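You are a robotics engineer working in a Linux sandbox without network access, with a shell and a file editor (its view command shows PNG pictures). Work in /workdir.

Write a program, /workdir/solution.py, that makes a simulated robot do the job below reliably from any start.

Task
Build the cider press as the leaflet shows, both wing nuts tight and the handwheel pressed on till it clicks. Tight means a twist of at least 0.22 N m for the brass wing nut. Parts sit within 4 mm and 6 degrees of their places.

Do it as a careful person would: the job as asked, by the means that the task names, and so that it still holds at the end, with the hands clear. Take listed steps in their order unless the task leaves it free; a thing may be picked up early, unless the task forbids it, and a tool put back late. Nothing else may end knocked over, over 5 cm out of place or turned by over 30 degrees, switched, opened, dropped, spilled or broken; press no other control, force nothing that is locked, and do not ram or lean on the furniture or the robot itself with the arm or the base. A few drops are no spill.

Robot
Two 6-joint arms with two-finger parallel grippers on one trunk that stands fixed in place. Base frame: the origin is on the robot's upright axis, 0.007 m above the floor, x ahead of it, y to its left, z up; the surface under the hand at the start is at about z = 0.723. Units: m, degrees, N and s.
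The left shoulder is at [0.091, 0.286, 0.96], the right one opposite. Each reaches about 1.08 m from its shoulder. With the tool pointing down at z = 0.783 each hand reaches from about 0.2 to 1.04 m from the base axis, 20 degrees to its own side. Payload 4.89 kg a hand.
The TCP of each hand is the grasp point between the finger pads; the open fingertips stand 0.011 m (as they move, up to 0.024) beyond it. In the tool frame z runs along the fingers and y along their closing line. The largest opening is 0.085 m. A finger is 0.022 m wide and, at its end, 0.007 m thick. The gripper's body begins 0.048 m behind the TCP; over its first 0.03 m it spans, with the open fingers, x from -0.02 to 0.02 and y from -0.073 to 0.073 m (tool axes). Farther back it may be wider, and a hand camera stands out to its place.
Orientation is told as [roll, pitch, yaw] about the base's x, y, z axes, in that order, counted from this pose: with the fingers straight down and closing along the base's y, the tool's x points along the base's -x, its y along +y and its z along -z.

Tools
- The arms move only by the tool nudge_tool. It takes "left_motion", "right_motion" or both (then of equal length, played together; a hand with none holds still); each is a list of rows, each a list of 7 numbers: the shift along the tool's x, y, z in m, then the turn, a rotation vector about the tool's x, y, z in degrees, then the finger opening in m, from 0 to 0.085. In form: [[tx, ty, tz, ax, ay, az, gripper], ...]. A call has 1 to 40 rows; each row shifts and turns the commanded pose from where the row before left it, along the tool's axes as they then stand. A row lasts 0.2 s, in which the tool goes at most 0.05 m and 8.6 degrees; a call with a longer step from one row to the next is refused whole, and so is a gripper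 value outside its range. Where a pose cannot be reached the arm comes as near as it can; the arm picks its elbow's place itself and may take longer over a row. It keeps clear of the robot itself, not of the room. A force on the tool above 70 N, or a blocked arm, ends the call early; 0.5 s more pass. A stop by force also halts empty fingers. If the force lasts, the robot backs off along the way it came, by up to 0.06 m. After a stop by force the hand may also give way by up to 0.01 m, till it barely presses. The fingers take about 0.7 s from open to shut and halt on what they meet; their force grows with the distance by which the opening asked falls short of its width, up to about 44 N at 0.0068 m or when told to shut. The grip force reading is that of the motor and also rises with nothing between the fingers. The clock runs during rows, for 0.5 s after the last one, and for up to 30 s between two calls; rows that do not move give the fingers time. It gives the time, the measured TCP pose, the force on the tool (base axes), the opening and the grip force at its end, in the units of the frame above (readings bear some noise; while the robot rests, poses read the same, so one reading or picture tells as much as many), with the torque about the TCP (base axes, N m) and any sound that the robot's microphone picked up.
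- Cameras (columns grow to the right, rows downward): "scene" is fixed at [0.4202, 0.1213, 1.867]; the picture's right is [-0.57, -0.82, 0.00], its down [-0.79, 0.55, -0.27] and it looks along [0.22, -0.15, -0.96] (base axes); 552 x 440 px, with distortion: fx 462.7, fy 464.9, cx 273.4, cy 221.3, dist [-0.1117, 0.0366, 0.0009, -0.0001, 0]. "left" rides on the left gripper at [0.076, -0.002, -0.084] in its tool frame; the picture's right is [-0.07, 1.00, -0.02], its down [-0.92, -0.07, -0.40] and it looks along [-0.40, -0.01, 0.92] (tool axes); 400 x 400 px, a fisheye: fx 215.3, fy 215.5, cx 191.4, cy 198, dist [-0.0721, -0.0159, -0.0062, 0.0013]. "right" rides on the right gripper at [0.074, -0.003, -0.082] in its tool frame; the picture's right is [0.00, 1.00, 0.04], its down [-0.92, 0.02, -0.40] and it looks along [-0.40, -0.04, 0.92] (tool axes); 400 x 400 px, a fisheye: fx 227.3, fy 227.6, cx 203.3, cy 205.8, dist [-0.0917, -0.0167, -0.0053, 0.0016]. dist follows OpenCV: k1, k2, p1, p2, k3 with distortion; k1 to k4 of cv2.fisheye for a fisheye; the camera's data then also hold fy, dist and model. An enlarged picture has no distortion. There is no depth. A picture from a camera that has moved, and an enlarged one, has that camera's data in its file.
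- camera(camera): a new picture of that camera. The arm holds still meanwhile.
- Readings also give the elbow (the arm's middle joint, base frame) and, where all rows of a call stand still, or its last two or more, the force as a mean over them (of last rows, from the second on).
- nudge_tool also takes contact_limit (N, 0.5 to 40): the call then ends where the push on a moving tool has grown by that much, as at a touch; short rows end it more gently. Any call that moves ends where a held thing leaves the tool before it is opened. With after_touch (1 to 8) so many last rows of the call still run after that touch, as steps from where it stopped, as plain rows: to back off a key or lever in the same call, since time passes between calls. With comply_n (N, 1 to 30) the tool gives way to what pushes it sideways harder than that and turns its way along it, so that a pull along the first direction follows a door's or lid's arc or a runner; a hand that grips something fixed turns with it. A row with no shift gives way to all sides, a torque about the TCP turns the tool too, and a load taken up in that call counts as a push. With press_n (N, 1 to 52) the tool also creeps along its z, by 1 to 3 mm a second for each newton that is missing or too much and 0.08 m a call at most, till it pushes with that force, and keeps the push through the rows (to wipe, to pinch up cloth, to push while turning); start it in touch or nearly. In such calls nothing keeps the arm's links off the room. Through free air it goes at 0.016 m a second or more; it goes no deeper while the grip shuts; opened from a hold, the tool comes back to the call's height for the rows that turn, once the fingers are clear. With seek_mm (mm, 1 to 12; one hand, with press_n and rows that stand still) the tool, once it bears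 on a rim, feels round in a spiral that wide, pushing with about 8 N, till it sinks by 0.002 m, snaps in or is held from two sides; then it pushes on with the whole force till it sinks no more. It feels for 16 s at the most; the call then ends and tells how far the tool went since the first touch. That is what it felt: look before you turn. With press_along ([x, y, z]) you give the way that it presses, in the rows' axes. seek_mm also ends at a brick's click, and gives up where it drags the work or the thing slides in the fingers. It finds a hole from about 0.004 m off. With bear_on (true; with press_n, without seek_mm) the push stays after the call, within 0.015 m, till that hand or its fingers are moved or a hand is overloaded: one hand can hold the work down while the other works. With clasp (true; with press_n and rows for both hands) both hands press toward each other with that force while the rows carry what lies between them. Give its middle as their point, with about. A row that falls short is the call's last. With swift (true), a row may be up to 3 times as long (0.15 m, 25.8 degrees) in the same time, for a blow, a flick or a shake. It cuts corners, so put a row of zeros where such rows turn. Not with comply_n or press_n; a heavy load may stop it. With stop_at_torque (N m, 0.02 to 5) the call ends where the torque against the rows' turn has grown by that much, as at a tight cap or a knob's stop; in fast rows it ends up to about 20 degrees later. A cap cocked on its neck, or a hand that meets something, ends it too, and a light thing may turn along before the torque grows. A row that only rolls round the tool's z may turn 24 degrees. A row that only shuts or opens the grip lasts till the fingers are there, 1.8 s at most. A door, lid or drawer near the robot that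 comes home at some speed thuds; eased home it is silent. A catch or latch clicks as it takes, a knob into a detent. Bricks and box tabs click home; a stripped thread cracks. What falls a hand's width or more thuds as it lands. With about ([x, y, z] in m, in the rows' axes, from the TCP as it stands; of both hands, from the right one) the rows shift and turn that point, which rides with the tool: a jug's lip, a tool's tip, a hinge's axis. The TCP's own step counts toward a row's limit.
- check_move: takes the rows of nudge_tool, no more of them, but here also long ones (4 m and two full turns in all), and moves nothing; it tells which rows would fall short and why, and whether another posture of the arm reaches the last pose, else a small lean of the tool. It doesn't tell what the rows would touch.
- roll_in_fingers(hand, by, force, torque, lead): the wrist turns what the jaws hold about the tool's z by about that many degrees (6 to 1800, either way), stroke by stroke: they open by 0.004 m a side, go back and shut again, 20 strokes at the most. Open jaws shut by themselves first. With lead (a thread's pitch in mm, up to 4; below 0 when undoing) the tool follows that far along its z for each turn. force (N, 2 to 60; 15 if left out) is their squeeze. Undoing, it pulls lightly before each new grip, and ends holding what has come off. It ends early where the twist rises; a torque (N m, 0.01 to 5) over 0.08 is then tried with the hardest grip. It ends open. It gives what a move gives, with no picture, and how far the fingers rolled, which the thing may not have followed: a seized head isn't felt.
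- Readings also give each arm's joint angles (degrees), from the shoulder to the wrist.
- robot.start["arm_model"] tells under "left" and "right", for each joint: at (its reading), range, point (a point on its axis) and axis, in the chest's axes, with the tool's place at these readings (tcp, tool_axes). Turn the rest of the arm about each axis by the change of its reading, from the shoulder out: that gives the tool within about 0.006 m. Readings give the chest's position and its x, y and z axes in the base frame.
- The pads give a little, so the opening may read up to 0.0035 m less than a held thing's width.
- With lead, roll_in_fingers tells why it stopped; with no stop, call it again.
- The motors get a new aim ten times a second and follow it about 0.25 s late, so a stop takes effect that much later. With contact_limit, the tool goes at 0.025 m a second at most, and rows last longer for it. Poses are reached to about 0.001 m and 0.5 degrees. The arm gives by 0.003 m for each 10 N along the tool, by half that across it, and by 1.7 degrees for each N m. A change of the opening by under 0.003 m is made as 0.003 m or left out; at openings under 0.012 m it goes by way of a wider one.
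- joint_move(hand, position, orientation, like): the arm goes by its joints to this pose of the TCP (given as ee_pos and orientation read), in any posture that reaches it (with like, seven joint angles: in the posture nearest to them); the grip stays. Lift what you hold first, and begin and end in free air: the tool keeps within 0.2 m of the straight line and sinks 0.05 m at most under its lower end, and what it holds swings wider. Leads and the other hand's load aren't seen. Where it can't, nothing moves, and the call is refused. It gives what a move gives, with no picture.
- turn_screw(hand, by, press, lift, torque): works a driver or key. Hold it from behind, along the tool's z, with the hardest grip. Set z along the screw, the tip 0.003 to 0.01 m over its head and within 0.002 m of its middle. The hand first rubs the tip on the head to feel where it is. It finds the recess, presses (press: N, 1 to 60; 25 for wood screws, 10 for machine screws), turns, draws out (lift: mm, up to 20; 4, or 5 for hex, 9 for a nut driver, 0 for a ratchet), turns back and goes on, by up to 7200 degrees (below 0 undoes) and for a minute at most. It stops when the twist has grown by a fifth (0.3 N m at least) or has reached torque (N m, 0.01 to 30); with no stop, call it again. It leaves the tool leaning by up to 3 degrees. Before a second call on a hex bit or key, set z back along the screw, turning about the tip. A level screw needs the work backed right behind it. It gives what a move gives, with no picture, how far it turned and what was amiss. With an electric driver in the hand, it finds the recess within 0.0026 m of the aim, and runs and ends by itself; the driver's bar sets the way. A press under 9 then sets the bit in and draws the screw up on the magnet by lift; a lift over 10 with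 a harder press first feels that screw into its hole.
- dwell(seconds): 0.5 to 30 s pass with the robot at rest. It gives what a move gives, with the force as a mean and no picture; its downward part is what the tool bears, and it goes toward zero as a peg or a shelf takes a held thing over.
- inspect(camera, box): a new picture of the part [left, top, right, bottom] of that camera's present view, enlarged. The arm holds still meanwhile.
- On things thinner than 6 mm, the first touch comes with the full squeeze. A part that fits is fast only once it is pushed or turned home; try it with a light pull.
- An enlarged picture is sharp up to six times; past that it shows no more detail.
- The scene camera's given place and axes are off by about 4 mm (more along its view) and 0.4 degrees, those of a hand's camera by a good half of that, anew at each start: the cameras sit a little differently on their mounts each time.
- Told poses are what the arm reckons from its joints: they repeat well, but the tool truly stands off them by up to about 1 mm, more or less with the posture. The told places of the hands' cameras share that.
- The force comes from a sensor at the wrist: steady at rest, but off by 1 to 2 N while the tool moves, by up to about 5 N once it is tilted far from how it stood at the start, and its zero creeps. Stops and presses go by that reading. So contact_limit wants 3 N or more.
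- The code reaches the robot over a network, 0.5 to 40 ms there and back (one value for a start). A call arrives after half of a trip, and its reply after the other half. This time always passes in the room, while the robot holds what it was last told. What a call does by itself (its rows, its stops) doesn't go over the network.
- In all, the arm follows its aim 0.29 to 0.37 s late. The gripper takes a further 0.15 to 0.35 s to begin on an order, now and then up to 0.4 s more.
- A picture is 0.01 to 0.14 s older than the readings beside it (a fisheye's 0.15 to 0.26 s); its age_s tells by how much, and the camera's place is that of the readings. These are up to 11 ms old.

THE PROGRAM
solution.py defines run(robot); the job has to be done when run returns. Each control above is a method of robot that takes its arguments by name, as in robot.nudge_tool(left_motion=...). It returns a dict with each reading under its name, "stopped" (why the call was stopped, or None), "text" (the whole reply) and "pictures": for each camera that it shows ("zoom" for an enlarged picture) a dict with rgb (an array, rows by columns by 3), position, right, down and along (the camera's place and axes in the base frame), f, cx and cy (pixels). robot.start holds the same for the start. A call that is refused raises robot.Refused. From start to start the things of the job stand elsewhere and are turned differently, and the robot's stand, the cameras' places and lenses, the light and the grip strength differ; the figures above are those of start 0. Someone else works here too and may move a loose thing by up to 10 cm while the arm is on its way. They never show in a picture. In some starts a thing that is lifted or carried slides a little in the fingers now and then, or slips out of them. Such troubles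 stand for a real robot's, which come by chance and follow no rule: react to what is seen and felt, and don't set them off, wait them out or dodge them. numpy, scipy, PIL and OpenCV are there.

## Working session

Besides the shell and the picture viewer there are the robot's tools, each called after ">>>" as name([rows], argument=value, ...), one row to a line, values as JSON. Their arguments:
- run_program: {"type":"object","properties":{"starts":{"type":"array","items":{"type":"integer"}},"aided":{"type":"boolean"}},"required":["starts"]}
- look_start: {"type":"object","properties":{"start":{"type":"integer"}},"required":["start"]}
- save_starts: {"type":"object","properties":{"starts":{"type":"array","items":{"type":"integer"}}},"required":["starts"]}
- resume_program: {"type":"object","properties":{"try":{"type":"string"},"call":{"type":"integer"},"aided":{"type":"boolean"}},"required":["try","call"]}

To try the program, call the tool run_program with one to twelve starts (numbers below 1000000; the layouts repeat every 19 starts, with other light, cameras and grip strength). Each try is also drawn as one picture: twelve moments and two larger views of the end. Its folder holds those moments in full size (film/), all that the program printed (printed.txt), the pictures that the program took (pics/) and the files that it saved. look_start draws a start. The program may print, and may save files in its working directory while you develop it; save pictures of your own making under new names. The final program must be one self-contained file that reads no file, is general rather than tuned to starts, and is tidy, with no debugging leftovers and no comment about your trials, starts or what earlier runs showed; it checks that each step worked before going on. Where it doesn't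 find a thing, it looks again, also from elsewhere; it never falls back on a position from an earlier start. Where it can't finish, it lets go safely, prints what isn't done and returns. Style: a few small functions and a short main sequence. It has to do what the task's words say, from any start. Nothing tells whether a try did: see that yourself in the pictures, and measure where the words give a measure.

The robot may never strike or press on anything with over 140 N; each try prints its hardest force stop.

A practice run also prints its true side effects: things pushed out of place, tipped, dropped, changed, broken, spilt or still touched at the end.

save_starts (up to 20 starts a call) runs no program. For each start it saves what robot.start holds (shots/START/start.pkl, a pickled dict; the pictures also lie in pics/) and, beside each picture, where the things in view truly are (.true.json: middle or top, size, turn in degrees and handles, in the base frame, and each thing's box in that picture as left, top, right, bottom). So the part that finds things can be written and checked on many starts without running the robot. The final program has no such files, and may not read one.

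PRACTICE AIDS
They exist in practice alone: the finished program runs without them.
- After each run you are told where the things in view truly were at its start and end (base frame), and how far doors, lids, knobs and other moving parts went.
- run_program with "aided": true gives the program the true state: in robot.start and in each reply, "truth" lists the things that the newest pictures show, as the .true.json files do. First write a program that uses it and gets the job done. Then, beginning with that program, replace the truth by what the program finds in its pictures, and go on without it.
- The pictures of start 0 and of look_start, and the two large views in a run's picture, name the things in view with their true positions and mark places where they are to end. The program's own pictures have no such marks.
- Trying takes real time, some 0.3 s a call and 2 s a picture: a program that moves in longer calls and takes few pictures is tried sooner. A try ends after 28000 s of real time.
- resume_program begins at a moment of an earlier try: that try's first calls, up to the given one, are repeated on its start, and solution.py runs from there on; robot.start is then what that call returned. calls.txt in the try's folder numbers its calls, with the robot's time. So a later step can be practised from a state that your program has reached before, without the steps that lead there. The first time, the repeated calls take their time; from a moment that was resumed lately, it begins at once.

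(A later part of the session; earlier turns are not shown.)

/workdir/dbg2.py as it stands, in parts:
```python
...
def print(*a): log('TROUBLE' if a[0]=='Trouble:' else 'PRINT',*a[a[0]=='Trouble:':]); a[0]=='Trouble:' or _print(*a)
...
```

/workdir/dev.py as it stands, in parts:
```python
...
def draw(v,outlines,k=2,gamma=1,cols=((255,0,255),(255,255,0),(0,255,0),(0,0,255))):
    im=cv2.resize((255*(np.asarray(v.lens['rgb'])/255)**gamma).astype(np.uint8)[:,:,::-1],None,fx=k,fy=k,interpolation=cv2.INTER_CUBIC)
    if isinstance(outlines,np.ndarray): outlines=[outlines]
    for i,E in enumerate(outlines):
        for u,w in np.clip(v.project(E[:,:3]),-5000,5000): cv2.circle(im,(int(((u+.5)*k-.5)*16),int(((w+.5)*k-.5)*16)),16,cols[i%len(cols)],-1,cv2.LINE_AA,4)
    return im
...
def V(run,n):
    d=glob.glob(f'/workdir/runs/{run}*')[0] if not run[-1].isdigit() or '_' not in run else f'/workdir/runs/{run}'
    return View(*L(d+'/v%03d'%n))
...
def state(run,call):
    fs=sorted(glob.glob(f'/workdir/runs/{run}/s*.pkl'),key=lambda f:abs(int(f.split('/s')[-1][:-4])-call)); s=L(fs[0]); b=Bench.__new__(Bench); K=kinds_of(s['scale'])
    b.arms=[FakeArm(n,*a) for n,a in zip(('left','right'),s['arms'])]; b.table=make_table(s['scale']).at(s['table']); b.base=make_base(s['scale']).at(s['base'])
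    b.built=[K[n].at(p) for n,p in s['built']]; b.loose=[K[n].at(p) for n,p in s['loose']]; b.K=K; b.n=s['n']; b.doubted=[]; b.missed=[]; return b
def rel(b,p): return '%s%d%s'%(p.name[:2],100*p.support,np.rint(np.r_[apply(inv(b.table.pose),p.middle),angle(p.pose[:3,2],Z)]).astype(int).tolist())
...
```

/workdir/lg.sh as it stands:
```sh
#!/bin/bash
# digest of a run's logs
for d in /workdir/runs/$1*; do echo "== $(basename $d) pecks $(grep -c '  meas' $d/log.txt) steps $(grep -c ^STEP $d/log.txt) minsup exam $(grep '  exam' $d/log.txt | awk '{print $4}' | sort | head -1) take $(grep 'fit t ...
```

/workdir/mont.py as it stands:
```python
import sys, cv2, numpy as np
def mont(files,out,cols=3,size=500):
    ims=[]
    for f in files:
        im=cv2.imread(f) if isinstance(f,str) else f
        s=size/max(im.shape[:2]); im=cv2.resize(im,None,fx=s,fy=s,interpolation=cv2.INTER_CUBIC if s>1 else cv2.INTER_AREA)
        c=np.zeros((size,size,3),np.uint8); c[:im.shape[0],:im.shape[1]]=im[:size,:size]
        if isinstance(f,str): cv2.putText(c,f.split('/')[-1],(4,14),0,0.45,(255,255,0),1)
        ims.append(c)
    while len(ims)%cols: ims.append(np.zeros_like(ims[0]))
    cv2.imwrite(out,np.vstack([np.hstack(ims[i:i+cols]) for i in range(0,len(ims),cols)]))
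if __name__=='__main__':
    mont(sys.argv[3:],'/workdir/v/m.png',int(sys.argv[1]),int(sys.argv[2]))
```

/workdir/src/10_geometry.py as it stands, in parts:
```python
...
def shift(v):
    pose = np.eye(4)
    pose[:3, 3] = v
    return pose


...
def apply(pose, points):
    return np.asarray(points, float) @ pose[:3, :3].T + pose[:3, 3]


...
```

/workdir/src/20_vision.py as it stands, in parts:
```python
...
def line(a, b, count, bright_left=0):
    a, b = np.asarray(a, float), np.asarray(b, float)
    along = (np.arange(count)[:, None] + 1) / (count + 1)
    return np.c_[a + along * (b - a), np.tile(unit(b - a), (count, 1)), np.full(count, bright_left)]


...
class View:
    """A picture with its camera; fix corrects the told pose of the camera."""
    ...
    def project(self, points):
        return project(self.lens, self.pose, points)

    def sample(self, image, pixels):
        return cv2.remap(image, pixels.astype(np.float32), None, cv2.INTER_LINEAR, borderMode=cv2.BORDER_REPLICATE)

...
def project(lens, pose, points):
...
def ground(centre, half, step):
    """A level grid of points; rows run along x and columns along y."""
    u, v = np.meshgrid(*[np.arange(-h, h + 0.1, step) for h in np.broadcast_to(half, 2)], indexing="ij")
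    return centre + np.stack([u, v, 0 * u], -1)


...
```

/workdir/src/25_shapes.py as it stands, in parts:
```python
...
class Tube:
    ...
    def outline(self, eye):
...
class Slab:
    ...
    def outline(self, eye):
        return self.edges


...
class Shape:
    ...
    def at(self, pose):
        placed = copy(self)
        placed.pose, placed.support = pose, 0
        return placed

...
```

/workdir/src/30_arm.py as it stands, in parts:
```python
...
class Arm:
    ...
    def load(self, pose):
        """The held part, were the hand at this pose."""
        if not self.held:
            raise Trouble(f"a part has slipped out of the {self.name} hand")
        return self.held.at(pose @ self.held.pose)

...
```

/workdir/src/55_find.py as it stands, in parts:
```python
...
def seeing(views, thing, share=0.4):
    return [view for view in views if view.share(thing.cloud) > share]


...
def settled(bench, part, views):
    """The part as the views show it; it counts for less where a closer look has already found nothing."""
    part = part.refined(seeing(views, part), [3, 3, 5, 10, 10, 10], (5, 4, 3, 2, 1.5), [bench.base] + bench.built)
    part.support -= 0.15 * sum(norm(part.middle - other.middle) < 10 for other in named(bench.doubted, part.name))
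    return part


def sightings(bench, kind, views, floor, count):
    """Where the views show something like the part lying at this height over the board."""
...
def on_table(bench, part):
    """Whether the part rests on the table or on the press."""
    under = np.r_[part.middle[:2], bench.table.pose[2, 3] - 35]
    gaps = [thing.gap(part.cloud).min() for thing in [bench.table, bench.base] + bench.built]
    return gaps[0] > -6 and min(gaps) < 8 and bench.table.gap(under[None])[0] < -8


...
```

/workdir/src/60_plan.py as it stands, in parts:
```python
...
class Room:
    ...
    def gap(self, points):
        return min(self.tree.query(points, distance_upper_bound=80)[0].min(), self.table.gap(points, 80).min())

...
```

>>> run_program(starts=[105,106,107,108,109,110])

```text
start 105: the program ran to its end; ended at 2445 s after 1031 calls; force stops 0; side effects: none; picture: runs/022_start105/film.png
truly, at the start (base frame, m): drain plate middle [0.897, 0.167, 0.764], turned 54.0 degrees; black foot hoop middle [0.905, 0.365, 0.764], turned 79.0 degrees; steel top hoop middle [0.724, -0.497, 0.756], turned -134.0 degrees; screw beam middle [0.915, -0.052, 0.795], turned 64.0 degrees; oak stave middle [0.724, 0.138, 0.801], turned 84.0 degrees; oak stave middle [0.715, 0.219, 0.801], turned 81.0 degrees; oak stave middle [0.735, 0.251, 0.801], turned 81.0 degrees; oak stave middle [0.757, 0.134, 0.801], turned 75.0 degrees; oak stave middle [0.786, 0.189, 0.801], turned 84.0 degrees; oak stave middle [0.772, 0.249, 0.801], turned 95.0 degrees; oak stave middle [0.685, -0.247, 0.801], turned 87.0 degrees; oak stave middle [0.679, -0.303, 0.801], turned 84.0 degrees; oak stave middle [0.656, -0.355, 0.801], turned 87.0 degrees; oak stave middle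 [0.741, -0.253, 0.801], turned 84.0 degrees; oak stave middle [0.753, -0.304, 0.801], turned 81.0 degrees; oak stave middle [0.729, -0.385, 0.801], turned -91.0 degrees
truly, at the end (base frame, m): drain plate middle [0.77, -0.06, 0.782], turned 48.0 degrees; black foot hoop middle [0.769, -0.061, 0.785], turned 26.0 degrees; steel top hoop middle [0.769, -0.061, 0.863], turned -83.0 degrees; screw beam middle [0.77, -0.062, 0.92], turned 84.0 degrees; oak stave middle [0.728, -0.096, 0.818], turned -51.0 degrees; oak stave middle [0.719, -0.041, 0.818], turned -111.0 degrees; oak stave middle [0.751, -0.112, 0.818], turned -21.0 degrees; oak stave middle [0.79, -0.009, 0.818], turned -21.0 degrees; oak stave middle [0.824, -0.052, 0.818], turned -81.0 degrees; oak stave middle [0.813, -0.027, 0.818], turned 129.0 degrees; oak stave middle [0.761, -0.007, 0.818], turned 9.0 degrees; oak stave middle [0.716, -0.07, 0.818], turned -81.0 degrees; oak stave middle [0.736, -0.018, 0.818], turned -141.0 degrees; oak stave middle [0.805, -0.103, 0.818], turned -141.0 degrees; oak stave middle [0.821, -0.08, 0.818], turned -111.0 degrees; oak stave middle [0.779, -0.115, 0.818], turned 9.0 degrees
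The press is built.

start 106: the program ran to its end; ended at 1622 s after 716 calls; force stops 0; side effects: none; picture: runs/022_start106/film.png
truly, at the start (base frame, m): drain plate middle [0.819, 0.331, 0.75], turned 57.0 degrees; black foot hoop middle [0.905, 0.505, 0.753], turned 97.0 degrees; steel top hoop middle [0.905, -0.197, 0.746], turned -166.0 degrees; screw beam middle [0.86, 0.132, 0.782], turned -105.0 degrees; oak stave middle [0.64, 0.344, 0.788], turned 96.0 degrees; oak stave middle [0.637, 0.389, 0.788], turned 94.0 degrees; oak stave middle [0.633, 0.447, 0.788], turned 94.0 degrees; oak stave middle [0.699, 0.316, 0.788], turned 94.0 degrees; oak stave middle [0.712, 0.388, 0.788], turned 90.0 degrees; oak stave middle [0.691, 0.45, 0.788], turned 94.0 degrees; oak stave middle [0.665, -0.033, 0.788], turned 110.0 degrees; oak stave middle [0.652, -0.098, 0.788], turned 101.0 degrees; oak stave middle [0.664, -0.203, 0.788], turned 77.0 degrees; oak stave middle [0.724, -0.056, 0.788], turned 94.0 degrees; oak stave middle [0.728, -0.102, 0.788], turned -86.0 degrees; oak stave middle [0.732, -0.17, 0.788], turned 94.0 degrees
truly, at the end (base frame, m): drain plate middle [0.819, 0.331, 0.75], turned 57.0 degrees; black foot hoop middle [0.905, 0.505, 0.753], turned 97.0 degrees; steel top hoop middle [0.905, -0.197, 0.746], turned -166.0 degrees; screw beam middle [0.86, 0.132, 0.782], turned -105.0 degrees; oak stave middle [0.64, 0.344, 0.788], turned 96.0 degrees; oak stave middle [0.637, 0.389, 0.788], turned 94.0 degrees; oak stave middle [0.633, 0.447, 0.788], turned 94.0 degrees; oak stave middle [0.699, 0.316, 0.788], turned 94.0 degrees; oak stave middle [0.712, 0.388, 0.788], turned 90.0 degrees; oak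 stave middle [0.691, 0.45, 0.788], turned 94.0 degrees; oak stave middle [0.665, -0.033, 0.788], turned 110.0 degrees; oak stave middle [0.652, -0.098, 0.788], turned 101.0 degrees; oak stave middle [0.664, -0.203, 0.788], turned 77.0 degrees; oak stave middle [0.724, -0.056, 0.788], turned 94.0 degrees; oak stave middle [0.728, -0.102, 0.788], turned -86.0 degrees; oak stave middle [0.732, -0.17, 0.788], turned 94.0 degrees
Not done: black foot hoop, drain plate, oak stave, oak stave, oak stave, oak stave, oak stave, oak stave, oak stave, oak stave, oak stave, oak stave, oak stave, oak stave, steel top hoop, screw beam, wing nut, wing nut, handwheel

start 107: the program ran to its end; ended at 2570 s after 1177 calls; force stops 0; side effects: none; picture: runs/022_start107/film.png
truly, at the start (base frame, m): drain plate middle [0.853, 0.143, 0.753], turned -72.0 degrees; black foot hoop middle [0.863, 0.389, 0.756], turned 38.0 degrees; steel top hoop middle [0.863, -0.379, 0.748], turned 17.0 degrees; screw beam middle [0.921, -0.046, 0.785], turned -90.0 degrees; oak stave middle [0.694, 0.178, 0.791], turned 86.0 degrees; oak stave middle [0.698, 0.245, 0.791], turned 87.0 degrees; oak stave middle [0.701, 0.289, 0.791], turned 86.0 degrees; oak stave middle [0.734, 0.158, 0.791], turned -92.0 degrees; oak stave middle [0.756, 0.226, 0.791], turned 86.0 degrees; oak stave middle [0.76, 0.285, 0.791], turned 86.0 degrees; oak stave middle [0.646, -0.228, 0.791], turned 99.0 degrees; oak stave middle [0.664, -0.273, 0.791], turned -93.0 degrees; oak stave middle [0.639, -0.361, 0.791], turned 93.0 degrees; oak stave middle [0.726, -0.236, 0.791], turned 88.0 degrees; oak stave middle [0.739, -0.293, 0.791], turned 87.0 degrees; oak stave middle [0.698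, -0.343, 0.791], turned 102.0 degrees
truly, at the end (base frame, m): drain plate middle [0.749, -0.035, 0.772], turned -75.0 degrees; black foot hoop middle [0.748, -0.035, 0.775], turned -11.0 degrees; steel top hoop middle [0.748, -0.035, 0.856], turned 48.0 degrees; screw beam middle [0.75, -0.035, 0.916], turned -94.0 degrees; oak stave middle [0.767, 0.019, 0.81], turned -19.0 degrees; oak stave middle [0.706, -0.073, 0.81], turned 131.0 degrees; oak stave middle [0.737, 0.021, 0.81], turned 11.0 degrees; oak stave middle [0.791, 0.003, 0.81], turned 131.0 degrees; oak stave middle [0.787, -0.078, 0.81], turned 41.0 degrees; oak stave middle [0.805, -0.024, 0.81], turned 101.0 degrees; oak stave middle [0.711, 0.008, 0.81], turned -139.0 degrees; oak stave middle [0.693, -0.046, 0.81], turned 101.0 degrees; oak stave middle [0.695, -0.017, 0.81], turned -109.0 degrees; oak stave middle [0.76, -0.091, 0.81], turned 11.0 degrees; oak stave middle [0.803, -0.053, 0.81], turned -109.0 degrees; oak stave middle [0.731, -0.089, 0.81], turned 161.0 degrees
Not done: wing nut, handwheel

start 108: the program ran to its end; ended at 1744 s after 680 calls; force stops 0; side effects: none; picture: runs/022_start108/film.png
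truly, at the start (base frame, m): drain plate middle [0.807, 0.354, 0.752], turned 26.0 degrees; black foot hoop middle [0.783, 0.565, 0.753], turned -46.0 degrees; steel top hoop middle [0.846, -0.224, 0.747], turned 158.0 degrees; screw beam middle [0.879, 0.129, 0.784], turned 104.0 degrees; oak stave middle [0.634, 0.31, 0.79], turned 77.0 degrees; oak stave middle [0.654, 0.358, 0.79], turned 91.0 degrees; oak stave middle [0.626, 0.44, 0.79], turned 81.0 degrees; oak stave middle [0.714, 0.312, 0.79], turned -87.0 degrees; oak stave middle [0.711, 0.362, 0.79], turned 89.0 degrees; oak stave middle [0.708, 0.428, 0.79], turned 93.0 degrees; oak stave middle [0.69, -0.075, 0.79], turned 93.0 degrees; oak stave middle [0.677, -0.142, 0.79], turned 96.0 degrees; oak stave middle [0.659, -0.211, 0.79], turned 91.0 degrees; oak stave middle [0.711, -0.091, 0.79], turned -105.0 degrees; oak stave middle [0.734, -0.14, 0.79], turned 93.0 degrees; oak stave middle [0.736, -0.181, 0.79], turned -86.0 degrees
truly, at the end (base frame, m): drain plate middle [0.733, 0.116, 0.77], turned 13.0 degrees; black foot hoop middle [0.732, 0.116, 0.774], turned -104.0 degrees; steel top hoop middle [0.732, 0.115, 0.853], turned -155.0 degrees; screw beam middle [0.732, 0.117, 0.912], turned 93.0 degrees; oak stave middle [0.678, 0.128, 0.808], turned 78.0 degrees; oak stave middle [0.691, 0.153, 0.808], turned 48.0 degrees; oak stave middle [0.72, 0.061, 0.808], turned -12.0 degrees; oak stave middle [0.785, 0.133, 0.808], turned 108.0 degrees; oak stave middle [0.744, 0.17, 0.808], turned -12.0 degrees; oak stave middle [0.715, 0.169, 0.808], turned 18.0 degrees; oak stave middle [0.695, 0.074, 0.808], turned -42.0 degrees; oak stave middle [0.774, 0.078, 0.808], turned 48.0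 degrees; oak stave middle [0.749, 0.063, 0.808], turned -162.0 degrees; oak stave middle [0.679, 0.099, 0.808], turned 108.0 degrees; oak stave middle [0.769, 0.157, 0.808], turned -42.0 degrees; oak stave middle [0.787, 0.104, 0.808], turned -102.0 degrees
The press is built.

start 109: the program ran to its end; ended at 4401 s after 1959 calls; force stops 0; side effects: none; picture: runs/022_start109/film.png
truly, at the start (base frame, m): drain plate middle [0.923, 0.386, 0.749], turned -127.0 degrees; black foot hoop middle [0.861, 0.616, 0.749], turned 163.0 degrees; steel top hoop middle [1.041, -0.209, 0.742], turned -171.0 degrees; screw beam middle [0.991, 0.195, 0.78], turned 122.0 degrees; oak stave middle [0.772, 0.345, 0.786], turned -85.0 degrees; oak stave middle [0.77, 0.402, 0.786], turned 114.0 degrees; oak stave middle [0.721, 0.469, 0.786], turned 87.0 degrees; oak stave middle [0.811, 0.359, 0.786], turned 95.0 degrees; oak stave middle [0.806, 0.417, 0.786], turned 95.0 degrees; oak stave middle [0.782, 0.482, 0.786], turned -80.0 degrees; oak stave middle [0.792, -0.037, 0.786], turned 95.0 degrees; oak stave middle [0.776, -0.091, 0.786], turned 98.0 degrees; oak stave middle [0.803, -0.174, 0.786], turned 90.0 degrees; oak stave middle [0.849, -0.031, 0.786], turned 95.0 degrees; oak stave middle [0.854, -0.089, 0.786], turned 95.0 degrees; oak stave middle [0.834, -0.152, 0.786], turned -69.0 degrees
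truly, at the end (base frame, m): drain plate middle [0.839, 0.165, 0.767], turned -137.0 degrees; black foot hoop middle [0.839, 0.165, 0.77], turned 109.0 degrees; steel top hoop middle [0.84, 0.165, 0.849], turned -168.0 degrees; screw beam middle [0.839, 0.164, 0.908], turned 95.0 degrees; oak stave middle [0.82, 0.217, 0.804], turned 20.0 degrees; oak stave middle [0.797, 0.201, 0.804], turned -130.0 degrees; oak stave middle [0.788, 0.146, 0.804], turned -70.0 degrees; oak stave middle [0.875, 0.208, 0.804], turned -40.0 degrees; oak stave middle [0.892, 0.185, 0.804], turned 110.0 degrees; oak stave middle [0.859, 0.113, 0.804], turned -159.0 degrees; oak stave middle [0.895, 0.156, 0.804], turned 80.0 degrees; oak stave middle [0.883, 0.129, 0.804], turned 51.0 degrees; oak stave middle [0.804, 0.122, 0.804], turned -40.0 degrees; oak stave middle [0.849, 0.22, 0.804], turned -10.0 degrees; oak stave middle [0.785, 0.174, 0.804], turned 80.0 degrees; oak stave middle [0.83, 0.11, 0.804], turned -9.0 degrees
Not done: wing nut, handwheel

start 110: the program ran to its end; ended at 1747 s after 707 calls; force stops 0; side effects: none; picture: runs/022_start110/film.png
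truly, at the start (base frame, m): drain plate middle [0.841, 0.339, 0.76], turned 21.0 degrees; black foot hoop middle [0.815, 0.546, 0.764], turned 150.0 degrees; steel top hoop middle [0.887, -0.259, 0.755], turned -138.0 degrees; screw beam middle [0.903, 0.129, 0.792], turned -85.0 degrees; oak stave middle [0.664, 0.328, 0.798], turned 92.0 degrees; oak stave middle [0.662, 0.386, 0.798], turned -88.0 degrees; oak stave middle [0.66, 0.463, 0.798], turned 91.0 degrees; oak stave middle [0.74, 0.328, 0.798], turned 87.0 degrees; oak stave middle [0.697, 0.392, 0.798], turned 106.0 degrees; oak stave middle [0.703, 0.468, 0.798], turned 77.0 degrees; oak stave middle [0.658, -0.072, 0.798], turned 95.0 degrees; oak stave middle [0.652, -0.135, 0.798], turned 104.0 degrees; oak stave middle [0.68, -0.203, 0.798], turned 97.0 degrees; oak stave middle [0.734, -0.07, 0.798], turned 92.0 degrees; oak stave middle [0.736, -0.129, 0.798], turned 92.0 degrees; oak stave middle [0.737, -0.187, 0.798], turned 92.0 degrees
truly, at the end (base frame, m): drain plate middle [0.738, 0.129, 0.779], turned -22.0 degrees; black foot hoop middle [0.738, 0.13, 0.782], turned 91.0 degrees; steel top hoop middle [0.739, 0.13, 0.863], turned -121.0 degrees; screw beam middle [0.738, 0.13, 0.922], turned -88.0 degrees; oak stave middle [0.683, 0.143, 0.817], turned 77.0 degrees; oak stave middle [0.684, 0.113, 0.817], turned 107.0 degrees; oak stave middle [0.7, 0.088, 0.817], turned -43.0 degrees; oak stave middle [0.777, 0.171, 0.817], turned -43.0 degrees; oak stave middle [0.697, 0.169, 0.817], turned -133.0 degrees; oak stave middle [0.721, 0.184, 0.817], turned 17.0 degrees; oak stave middle [0.754, 0.075, 0.817], turned -163.0 degrees; oak stave middle [0.725, 0.075, 0.817],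 turned 167.0 degrees; oak stave middle [0.78, 0.091, 0.817], turned 47.0 degrees; oak stave middle [0.751, 0.185, 0.817], turned -13.0 degrees; oak stave middle [0.792, 0.146, 0.817], turned -73.0 degrees; oak stave middle [0.793, 0.117, 0.817], turned 77.0 degrees
The press is built.
```

```bash
cd /workdir; ./lg.sh 022 1 12
```

```text
== 022_start105 pecks 21 steps 36 minsup exam 0.64 take 0.67 seated 0.62/0.25 0.63/0.25 0.64/0.25 
  mv travel l #299 [ 790.6   57.6 1066.7] dz 160.6 F [-0.3 -0.2  0.2] Tz 0.04 w 0.0  the held thing left the tool; the commanded pose  thud
TROUBLE the left hand was stopped in row 17 (left hand): the held thing left the tool; the commanded pose is now the measured one
  mv travel l #429 [ 770.7   63.2 1052.9] dz 159.8 F [-1.5  0.9  2.4] Tz 0.04 w 0.0  the held thing left the tool; the commanded pose  thud
TROUBLE the left hand was stopped in row 21 (left hand): the held thing left the tool; the commanded pose is now the measured one
  mv set_down l #531 [825.3 182.7 777.3] dz 4.0 F [-0.7  0.2  2.2] Tz 0.07 w 20.7 touch 
TROUBLE the oak stave isn't in its place
  mv set_down l #635 [834.3 254.4 776.2] dz 2.9 F [-1.1 -0.4  2. ] Tz 0.07 w 20.7 touch 
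END real 3205
== 022_start106 pecks 0 steps 15 minsup exam  take  seated 0.20/0.55 0.21/0.55 0.21/0.55 
STEP 0 black foot hoop call 70 real 232
TROUBLE no black foot hoop is in sight
STEP 0 black foot hoop call 116 real 400
STEP 0 black foot hoop call 158 real 548
TROUBLE the black foot hoop isn't where it was
STEP 0 black foot hoop call 208 real 675
STEP 0 black foot hoop call 254 real 788
STEP 0 black foot hoop call 300 real 952
STEP 0 black foot hoop call 346 real 1130
STEP 0 black foot hoop call 392 real 1321
STEP 0 black foot hoop call 438 real 1488
STEP 0 black foot hoop call 484 real 1651
END real 2417
== 022_start107 pecks 17 steps 33 minsup exam 0.63 take 0.59 seated 0.49/0.25 0.51/0.25 0.58/0.25 
  exam 148 sup 0.93 [0.7 1.2 0.5] tilt 124
TROUBLE no hand can get at the wing nut
  exam 178 sup 0.92 [0.7 0.8 0.3] tilt 124
  exam 200 sup 0.93 [0.9 0.9 0.4] tilt 124
  exam 222 sup 0.91 [0.3 1.2 0.8] tilt 124
  exam 244 sup 0.92 [0.9 1.1 0.5] tilt 124
  exam 266 sup 0.92 [0.5 1.1 0.4] tilt 124
  exam 288 sup 0.92 [0.8 1.1 0.3] tilt 124
  exam 310 sup 0.91 [0.6 0.9 0.1] tilt 124
  exam 332 sup 0.93 [0.7 1.3 0.8] tilt 124
  exam 354 sup 0.93 [0.6 0.9 0.4] tilt 124
  exam 376 sup 0.91 [0.4 1.  0.4] tilt 124
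END real 3000
== 022_start108 pecks 19 steps 23 minsup exam 0.57 take 0.54 seated 0.52/0.25 0.59/0.25 0.60/0.25 
END real 2346
== 022_start109 pecks 19 steps 85 minsup exam 0.65 take 0.64 seated 0.59/0.25 0.67/0.25 0.69/0.25 
  mv take r #605 [ 805.2 -209.2  768.4] dz 0.3 F [0.5 0.4 1. ] Tz 0.0 w 12.0  
TROUBLE the fingers didn't get the wing nut
  mv set_down r #709 [ 917.8 -142.3  763.4] dz 2.1 F [ 1.2 -0.9  0.4] Tz 0.01 w 10.4 touch 
TROUBLE the wing nut isn't in its place
  mv set_down r #813 [ 801.4 -200.5  764. ] dz 2.0 F [ 0.7 -0.7  2.6] Tz 0.0 w 10.4  
  mv set_down r #917 [ 932.4 -153.5  764.9] dz 3.0 F [ 1.9 -1.  -0.1] Tz -0.01 w 19.2 touch 
  mv set_down r #1021 [ 800.2 -199.   765.5] dz 3.2 F [ 1.1 -0.4  0. ] Tz 0.02 w 10.4 touch 
  mv take r #1087 [ 925.3 -152.4  768.3] dz 0.1 F [0.8 0.2 0.2] Tz 0.03 w 12.4  
  mv set_down r #1189 [ 794.4 -198.3  764.8] dz 2.5 F [ 1.3 -0.6 -0.2] Tz 0.01 w 10.4 touch 
  mv set_down r #1293 [ 922.2 -143.4  762.8] dz 0.8 F [ 1.5 -1.2  1. ] Tz 0.04 w 10.4  
  mv take r #1359 [ 812.6 -203.8  767.2] dz -0.0 F [ 1.6 -0.4  0. ] Tz 0.05 w 12.4  
  mv set_down r #1461 [ 924.  -133.4  764.3] dz 2.0 F [ 1.7 -1.6 -0.2] Tz 0.02 w 10.4 touch 
END real 5152
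== 022_start110 pecks 19 steps 23 minsup exam 0.70 take 0.63 seated 0.66/0.25 0.67/0.25 0.68/0.25 
  mv travel r #550 [ 683.3 -310.7  885.9] dz -32.6 F [ 0.5 -0.7  0.3] Tz 0.03 w 85.2  the arm was blocked; the commanded pose is now th 
TROUBLE the right hand was stopped in row 7 (right hand): the arm was blocked; the commanded pose is now the measured one
END real 2292
```

```bash
cd /workdir && export OMP_NUM_THREADS=1; head -14 runs/022_start106/log.txt | cut -c1-220; cat > t27.py <<'E'
from dev import *
run='022_start106'; b=state(run,70); k=b.K['black foot hoop']; p=k.at(shift([905,505,753]-k.centre)); ims=[]
views=seeing([V(run,n) for n in range(13,33)],p); p=settled(b,p,views); print(rel(b,p),len(views))
ims=[draw(v,p.outline(v),gamma=.7) for v in views][:2]
for n in map(int,sys.argv[1:]):
    views=[V(run,n),V(run,n+1)]; q=settled(b,p,views); print(rel(b,q)); ims+=[draw(v,q.outline(v),gamma=.7) for v in views]
mont(ims,'v/m.png',2,800)
E
python3 t27.py 79
```

```text
  base sup 0.78 [-0.5  0.9  0. ]
  fit sweep 13 sup 0.35 [-0.3 -0.2  0. ]
SWEEP 13 18 of 19 oa58[-11, 249, 12, 94] wi64[-10, -408, 8, 87] wi68[-122, 168, 2, 76] oa54[-8, -311, 50, 1]
  base sup 0.79 [ 0.  -0.9 -0. ]
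  seated 33 black sup 0.25/0.55 [-0.3  0.1  0.3  0.2  0.8 -0. ]
STEP 0 black foot hoop call 70 real 232
TROUBLE no black foot hoop is in sight
  base sup 0.79 [-0.1  0.8 -0.1]
  fit sweep 35 sup 0.38 [-0.9 -0.   0.2]
SWEEP 35 18 of 19 oa50[-9, -311, 50, 1] wi70[-121, 168, 1, 76] wi70[-10, -408, 8, 88]
  base sup 0.79 [ 0.3 -0.8  0.1]
  seated 55 black sup 0.23/0.55 [-0.3  0.2 -0.2 -0.1  1.   0. ]
STEP 0 black foot hoop call 116 real 400
TROUBLE no black foot hoop is in sight
bl64[208, 352, 13, 9] 4
bl0[208, 352, 13, 9]
```

View /workdir/v/m.png

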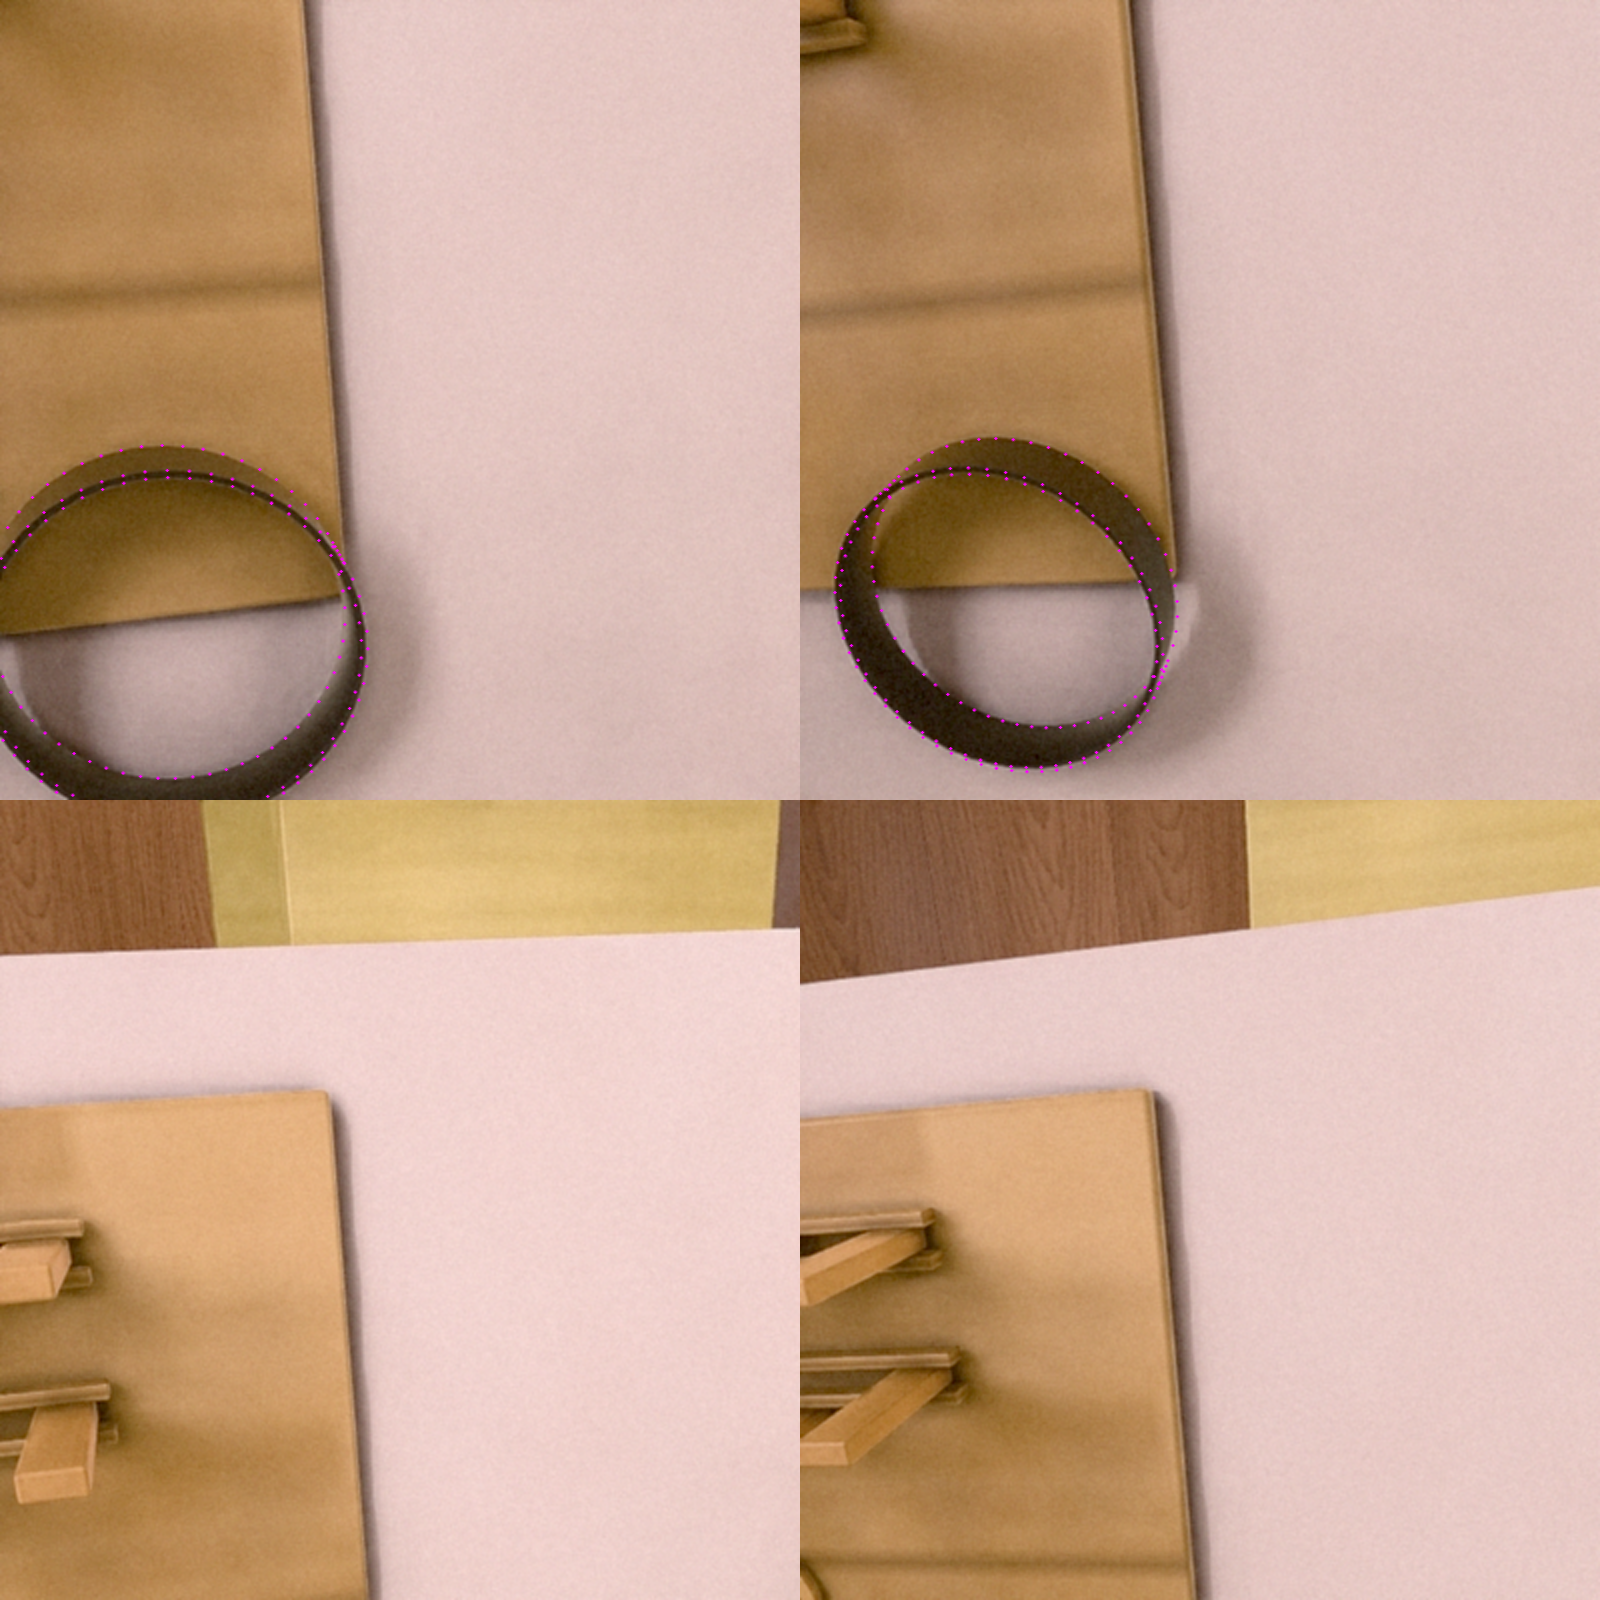

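```bash
cd /workdir && export OMP_NUM_THREADS=1; cat > t28.py <<'E'
from dev import *
run='022_start106'; b=state(run,70); k=b.K['black foot hoop']; p=k.at(shift([905,505,753]-k.centre)); ims=[]
allv=[V(run,n) for n in range(13,33)]; p=settled(b,p,allv); print(rel(b,p),on_table(b,p),b.table.gap(p.cloud).min())
for fl in (0,-11): print([(rel(b,q),rel(b,settled(b,q,allv))) for q in sightings(b,k,allv,fl,3)])
import json
ims=[]
for d in sorted(glob.glob('runs/02[12]_*')+glob.glob('runs/019_*')):
    run=d[5:]; b=state(run,20); f=sorted(glob.glob(d+'/pics/*scene*.png'))[-1]; c=json.load(open(f[:-4]+'.json')); c['rgb']=cv2.imread(f)[:,:,::-1]
    v=View(c); g=apply(b.table.pose,ground(np.array([150,0,0]),[400,700],2.5)); im=np.clip(v.sample(np.ascontiguousarray(c['rgb'][:,:,::-1]),v.project(g)),0,255).astype(np.uint8)
    for x in (200,300,400): cv2.line(im,(0,int((x+250)/2.5)),(600,int((x+250)/2.5)),(255,255,0),1)
    for y in range(-600,601,200): cv2.line(im,(int((y+700)/2.5),180),(int((y+700)/2.5),400),(255,255,0),1)
    ims.append(im[::-1,::-1])
ims=ims[:12]; cv2.imwrite('v/m.png',np.vstack([np.hstack(ims[i:i+3]) for i in range(0,12,3)]))
E
python3 t28.py
```

```text
bl64[208, 352, 13, 9] False -8.033399858758967
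[('bl0[211, 353, 16, 0]', 'bl46[209, 352, 15, 7]'), ('bl0[159, -350, 16, 0]', 'bl28[159, -351, 11, 8]'), ('bl0[1, -3, 16, 0]', 'bl36[1, -6, 18, 2]')]
[('bl0[162, -353, 5, 0]', 'bl26[163, -353, -1, 7]'), ('bl0[1, -3, 5, 0]', 'bl28[2, -5, 4, 6]'), ('bl0[214, 350, 5, 0]', 'bl38[210, 351, 12, 6]')]Traceback (most recent call last):
  File "/workdir/t28.py", line 8, in <module>
    run=d[5:]; b=state(run,20); f=sorted(glob.glob(d+'/pics/*scene*.png'))[-1]; c=json.load(open(f[:-4]+'.json')); c['rgb']=cv2.imread(f)[:,:,::-1]
                 ~~~~~^^^^^^^^
  File "/workdir/dev.py", line 42, in state
    fs=sorted(glob.glob(f'/workdir/runs/{run}/s*.pkl'),key=lambda f:abs(int(f.split('/s')[-1][:-4])-call)); s=L(fs[0]); b=Bench.__new__(Bench); K=kinds_of(s['scale'])
                                                                                                                ~~^^^
IndexError: list index out of range
```

View /workdir/v/m.png

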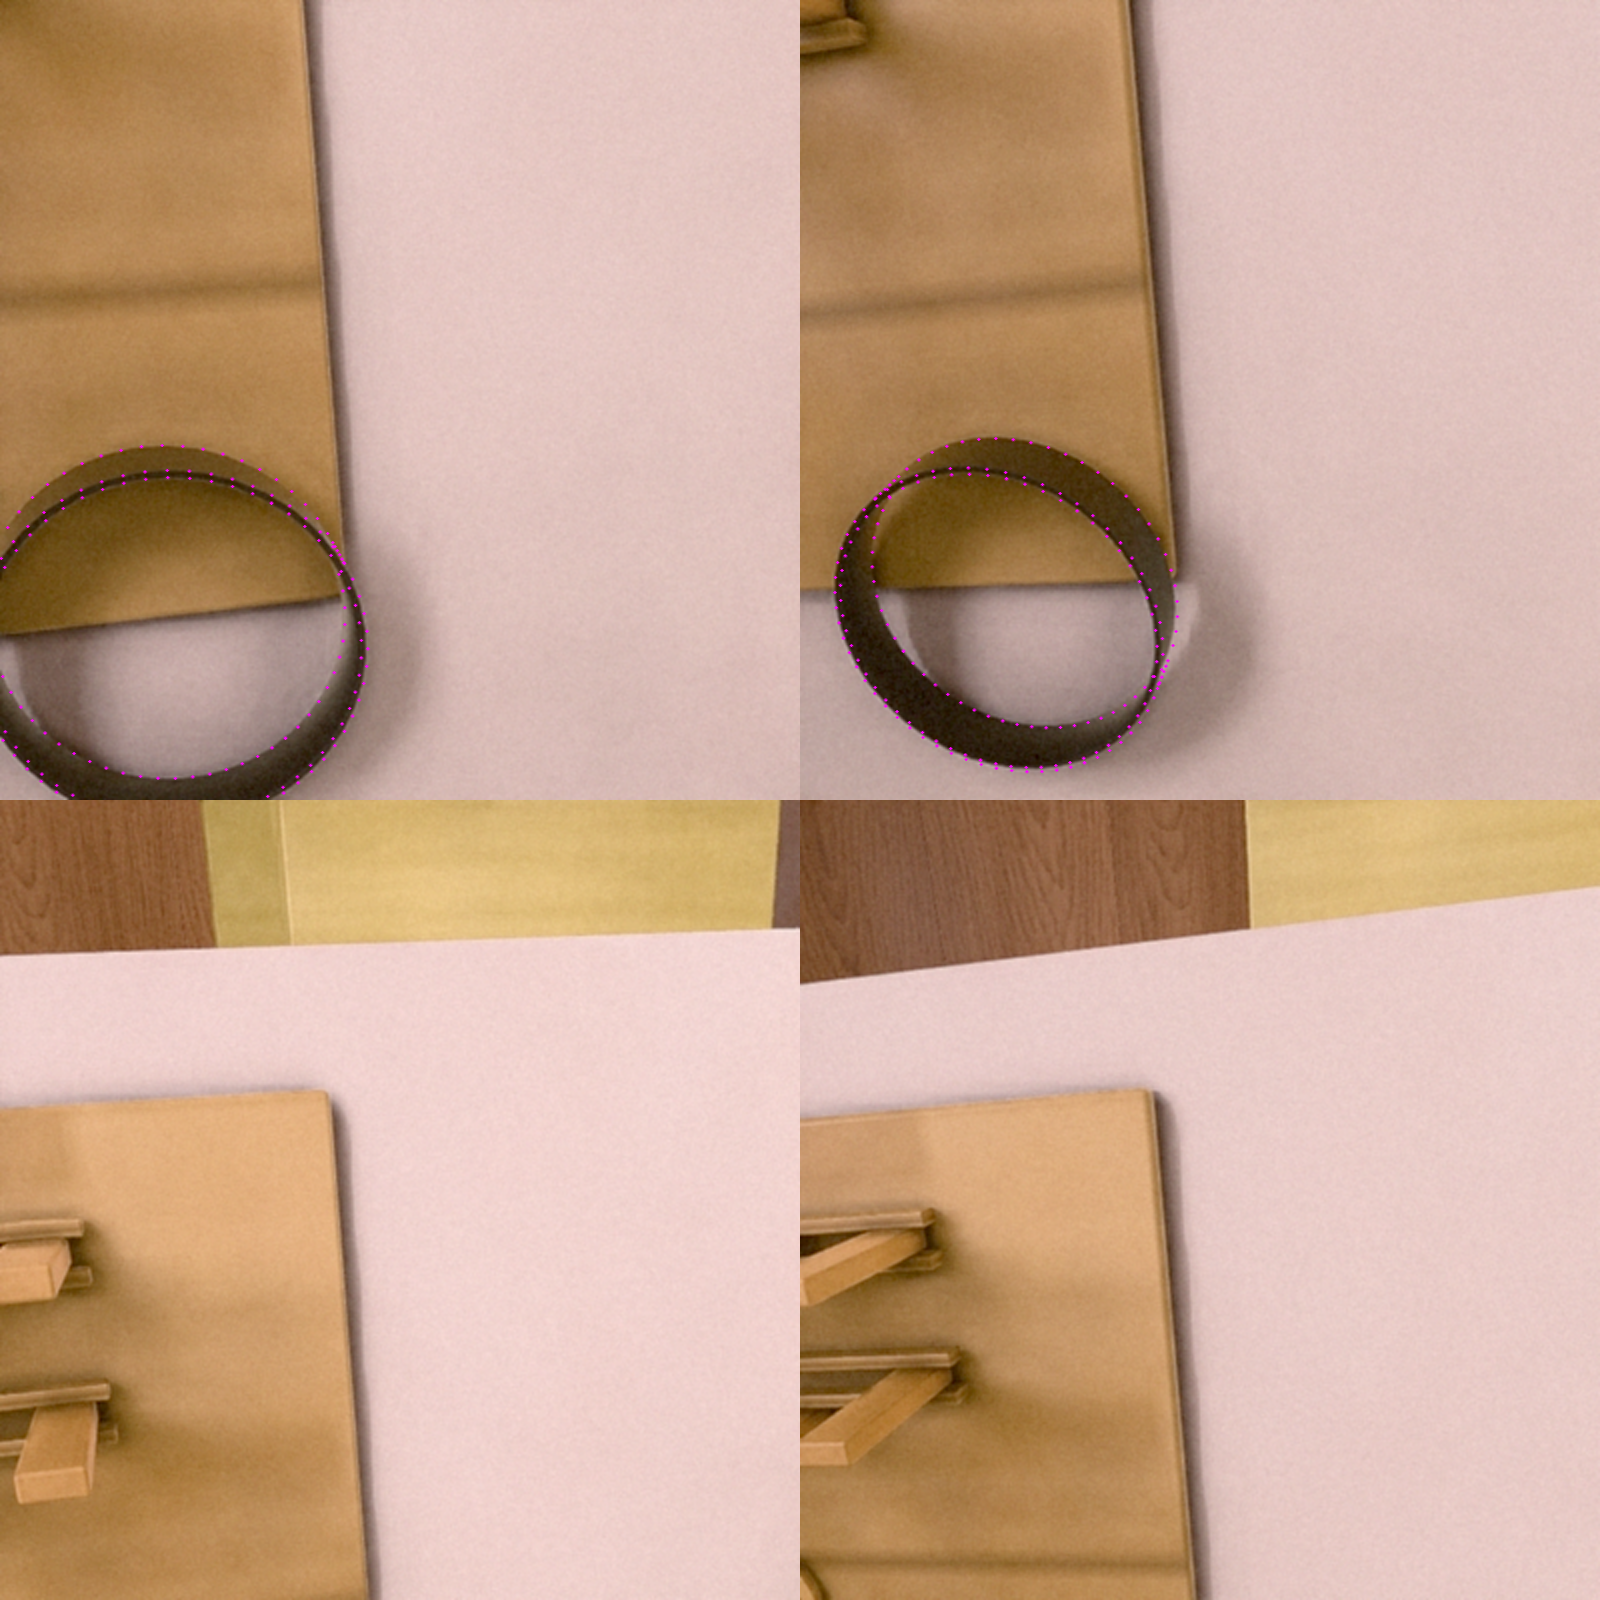

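```bash
cd /workdir && export OMP_NUM_THREADS=1; sed -i "2,4d; s/glob.glob('runs\/019_\*')/['runs\/019_start4','runs\/019_start10','runs\/019_start26']/" t28.py; sed -i "s/^ims=ims\[:12\]/ims=(ims*2)[:12]/; s/^    run=d\[5:\];/    if not glob.glob(d+'\/s[0-9]*.pkl'): continue\n    run=d[5:];/" t28.py; python3 t28.py && echo ok
```

```text
ok
```

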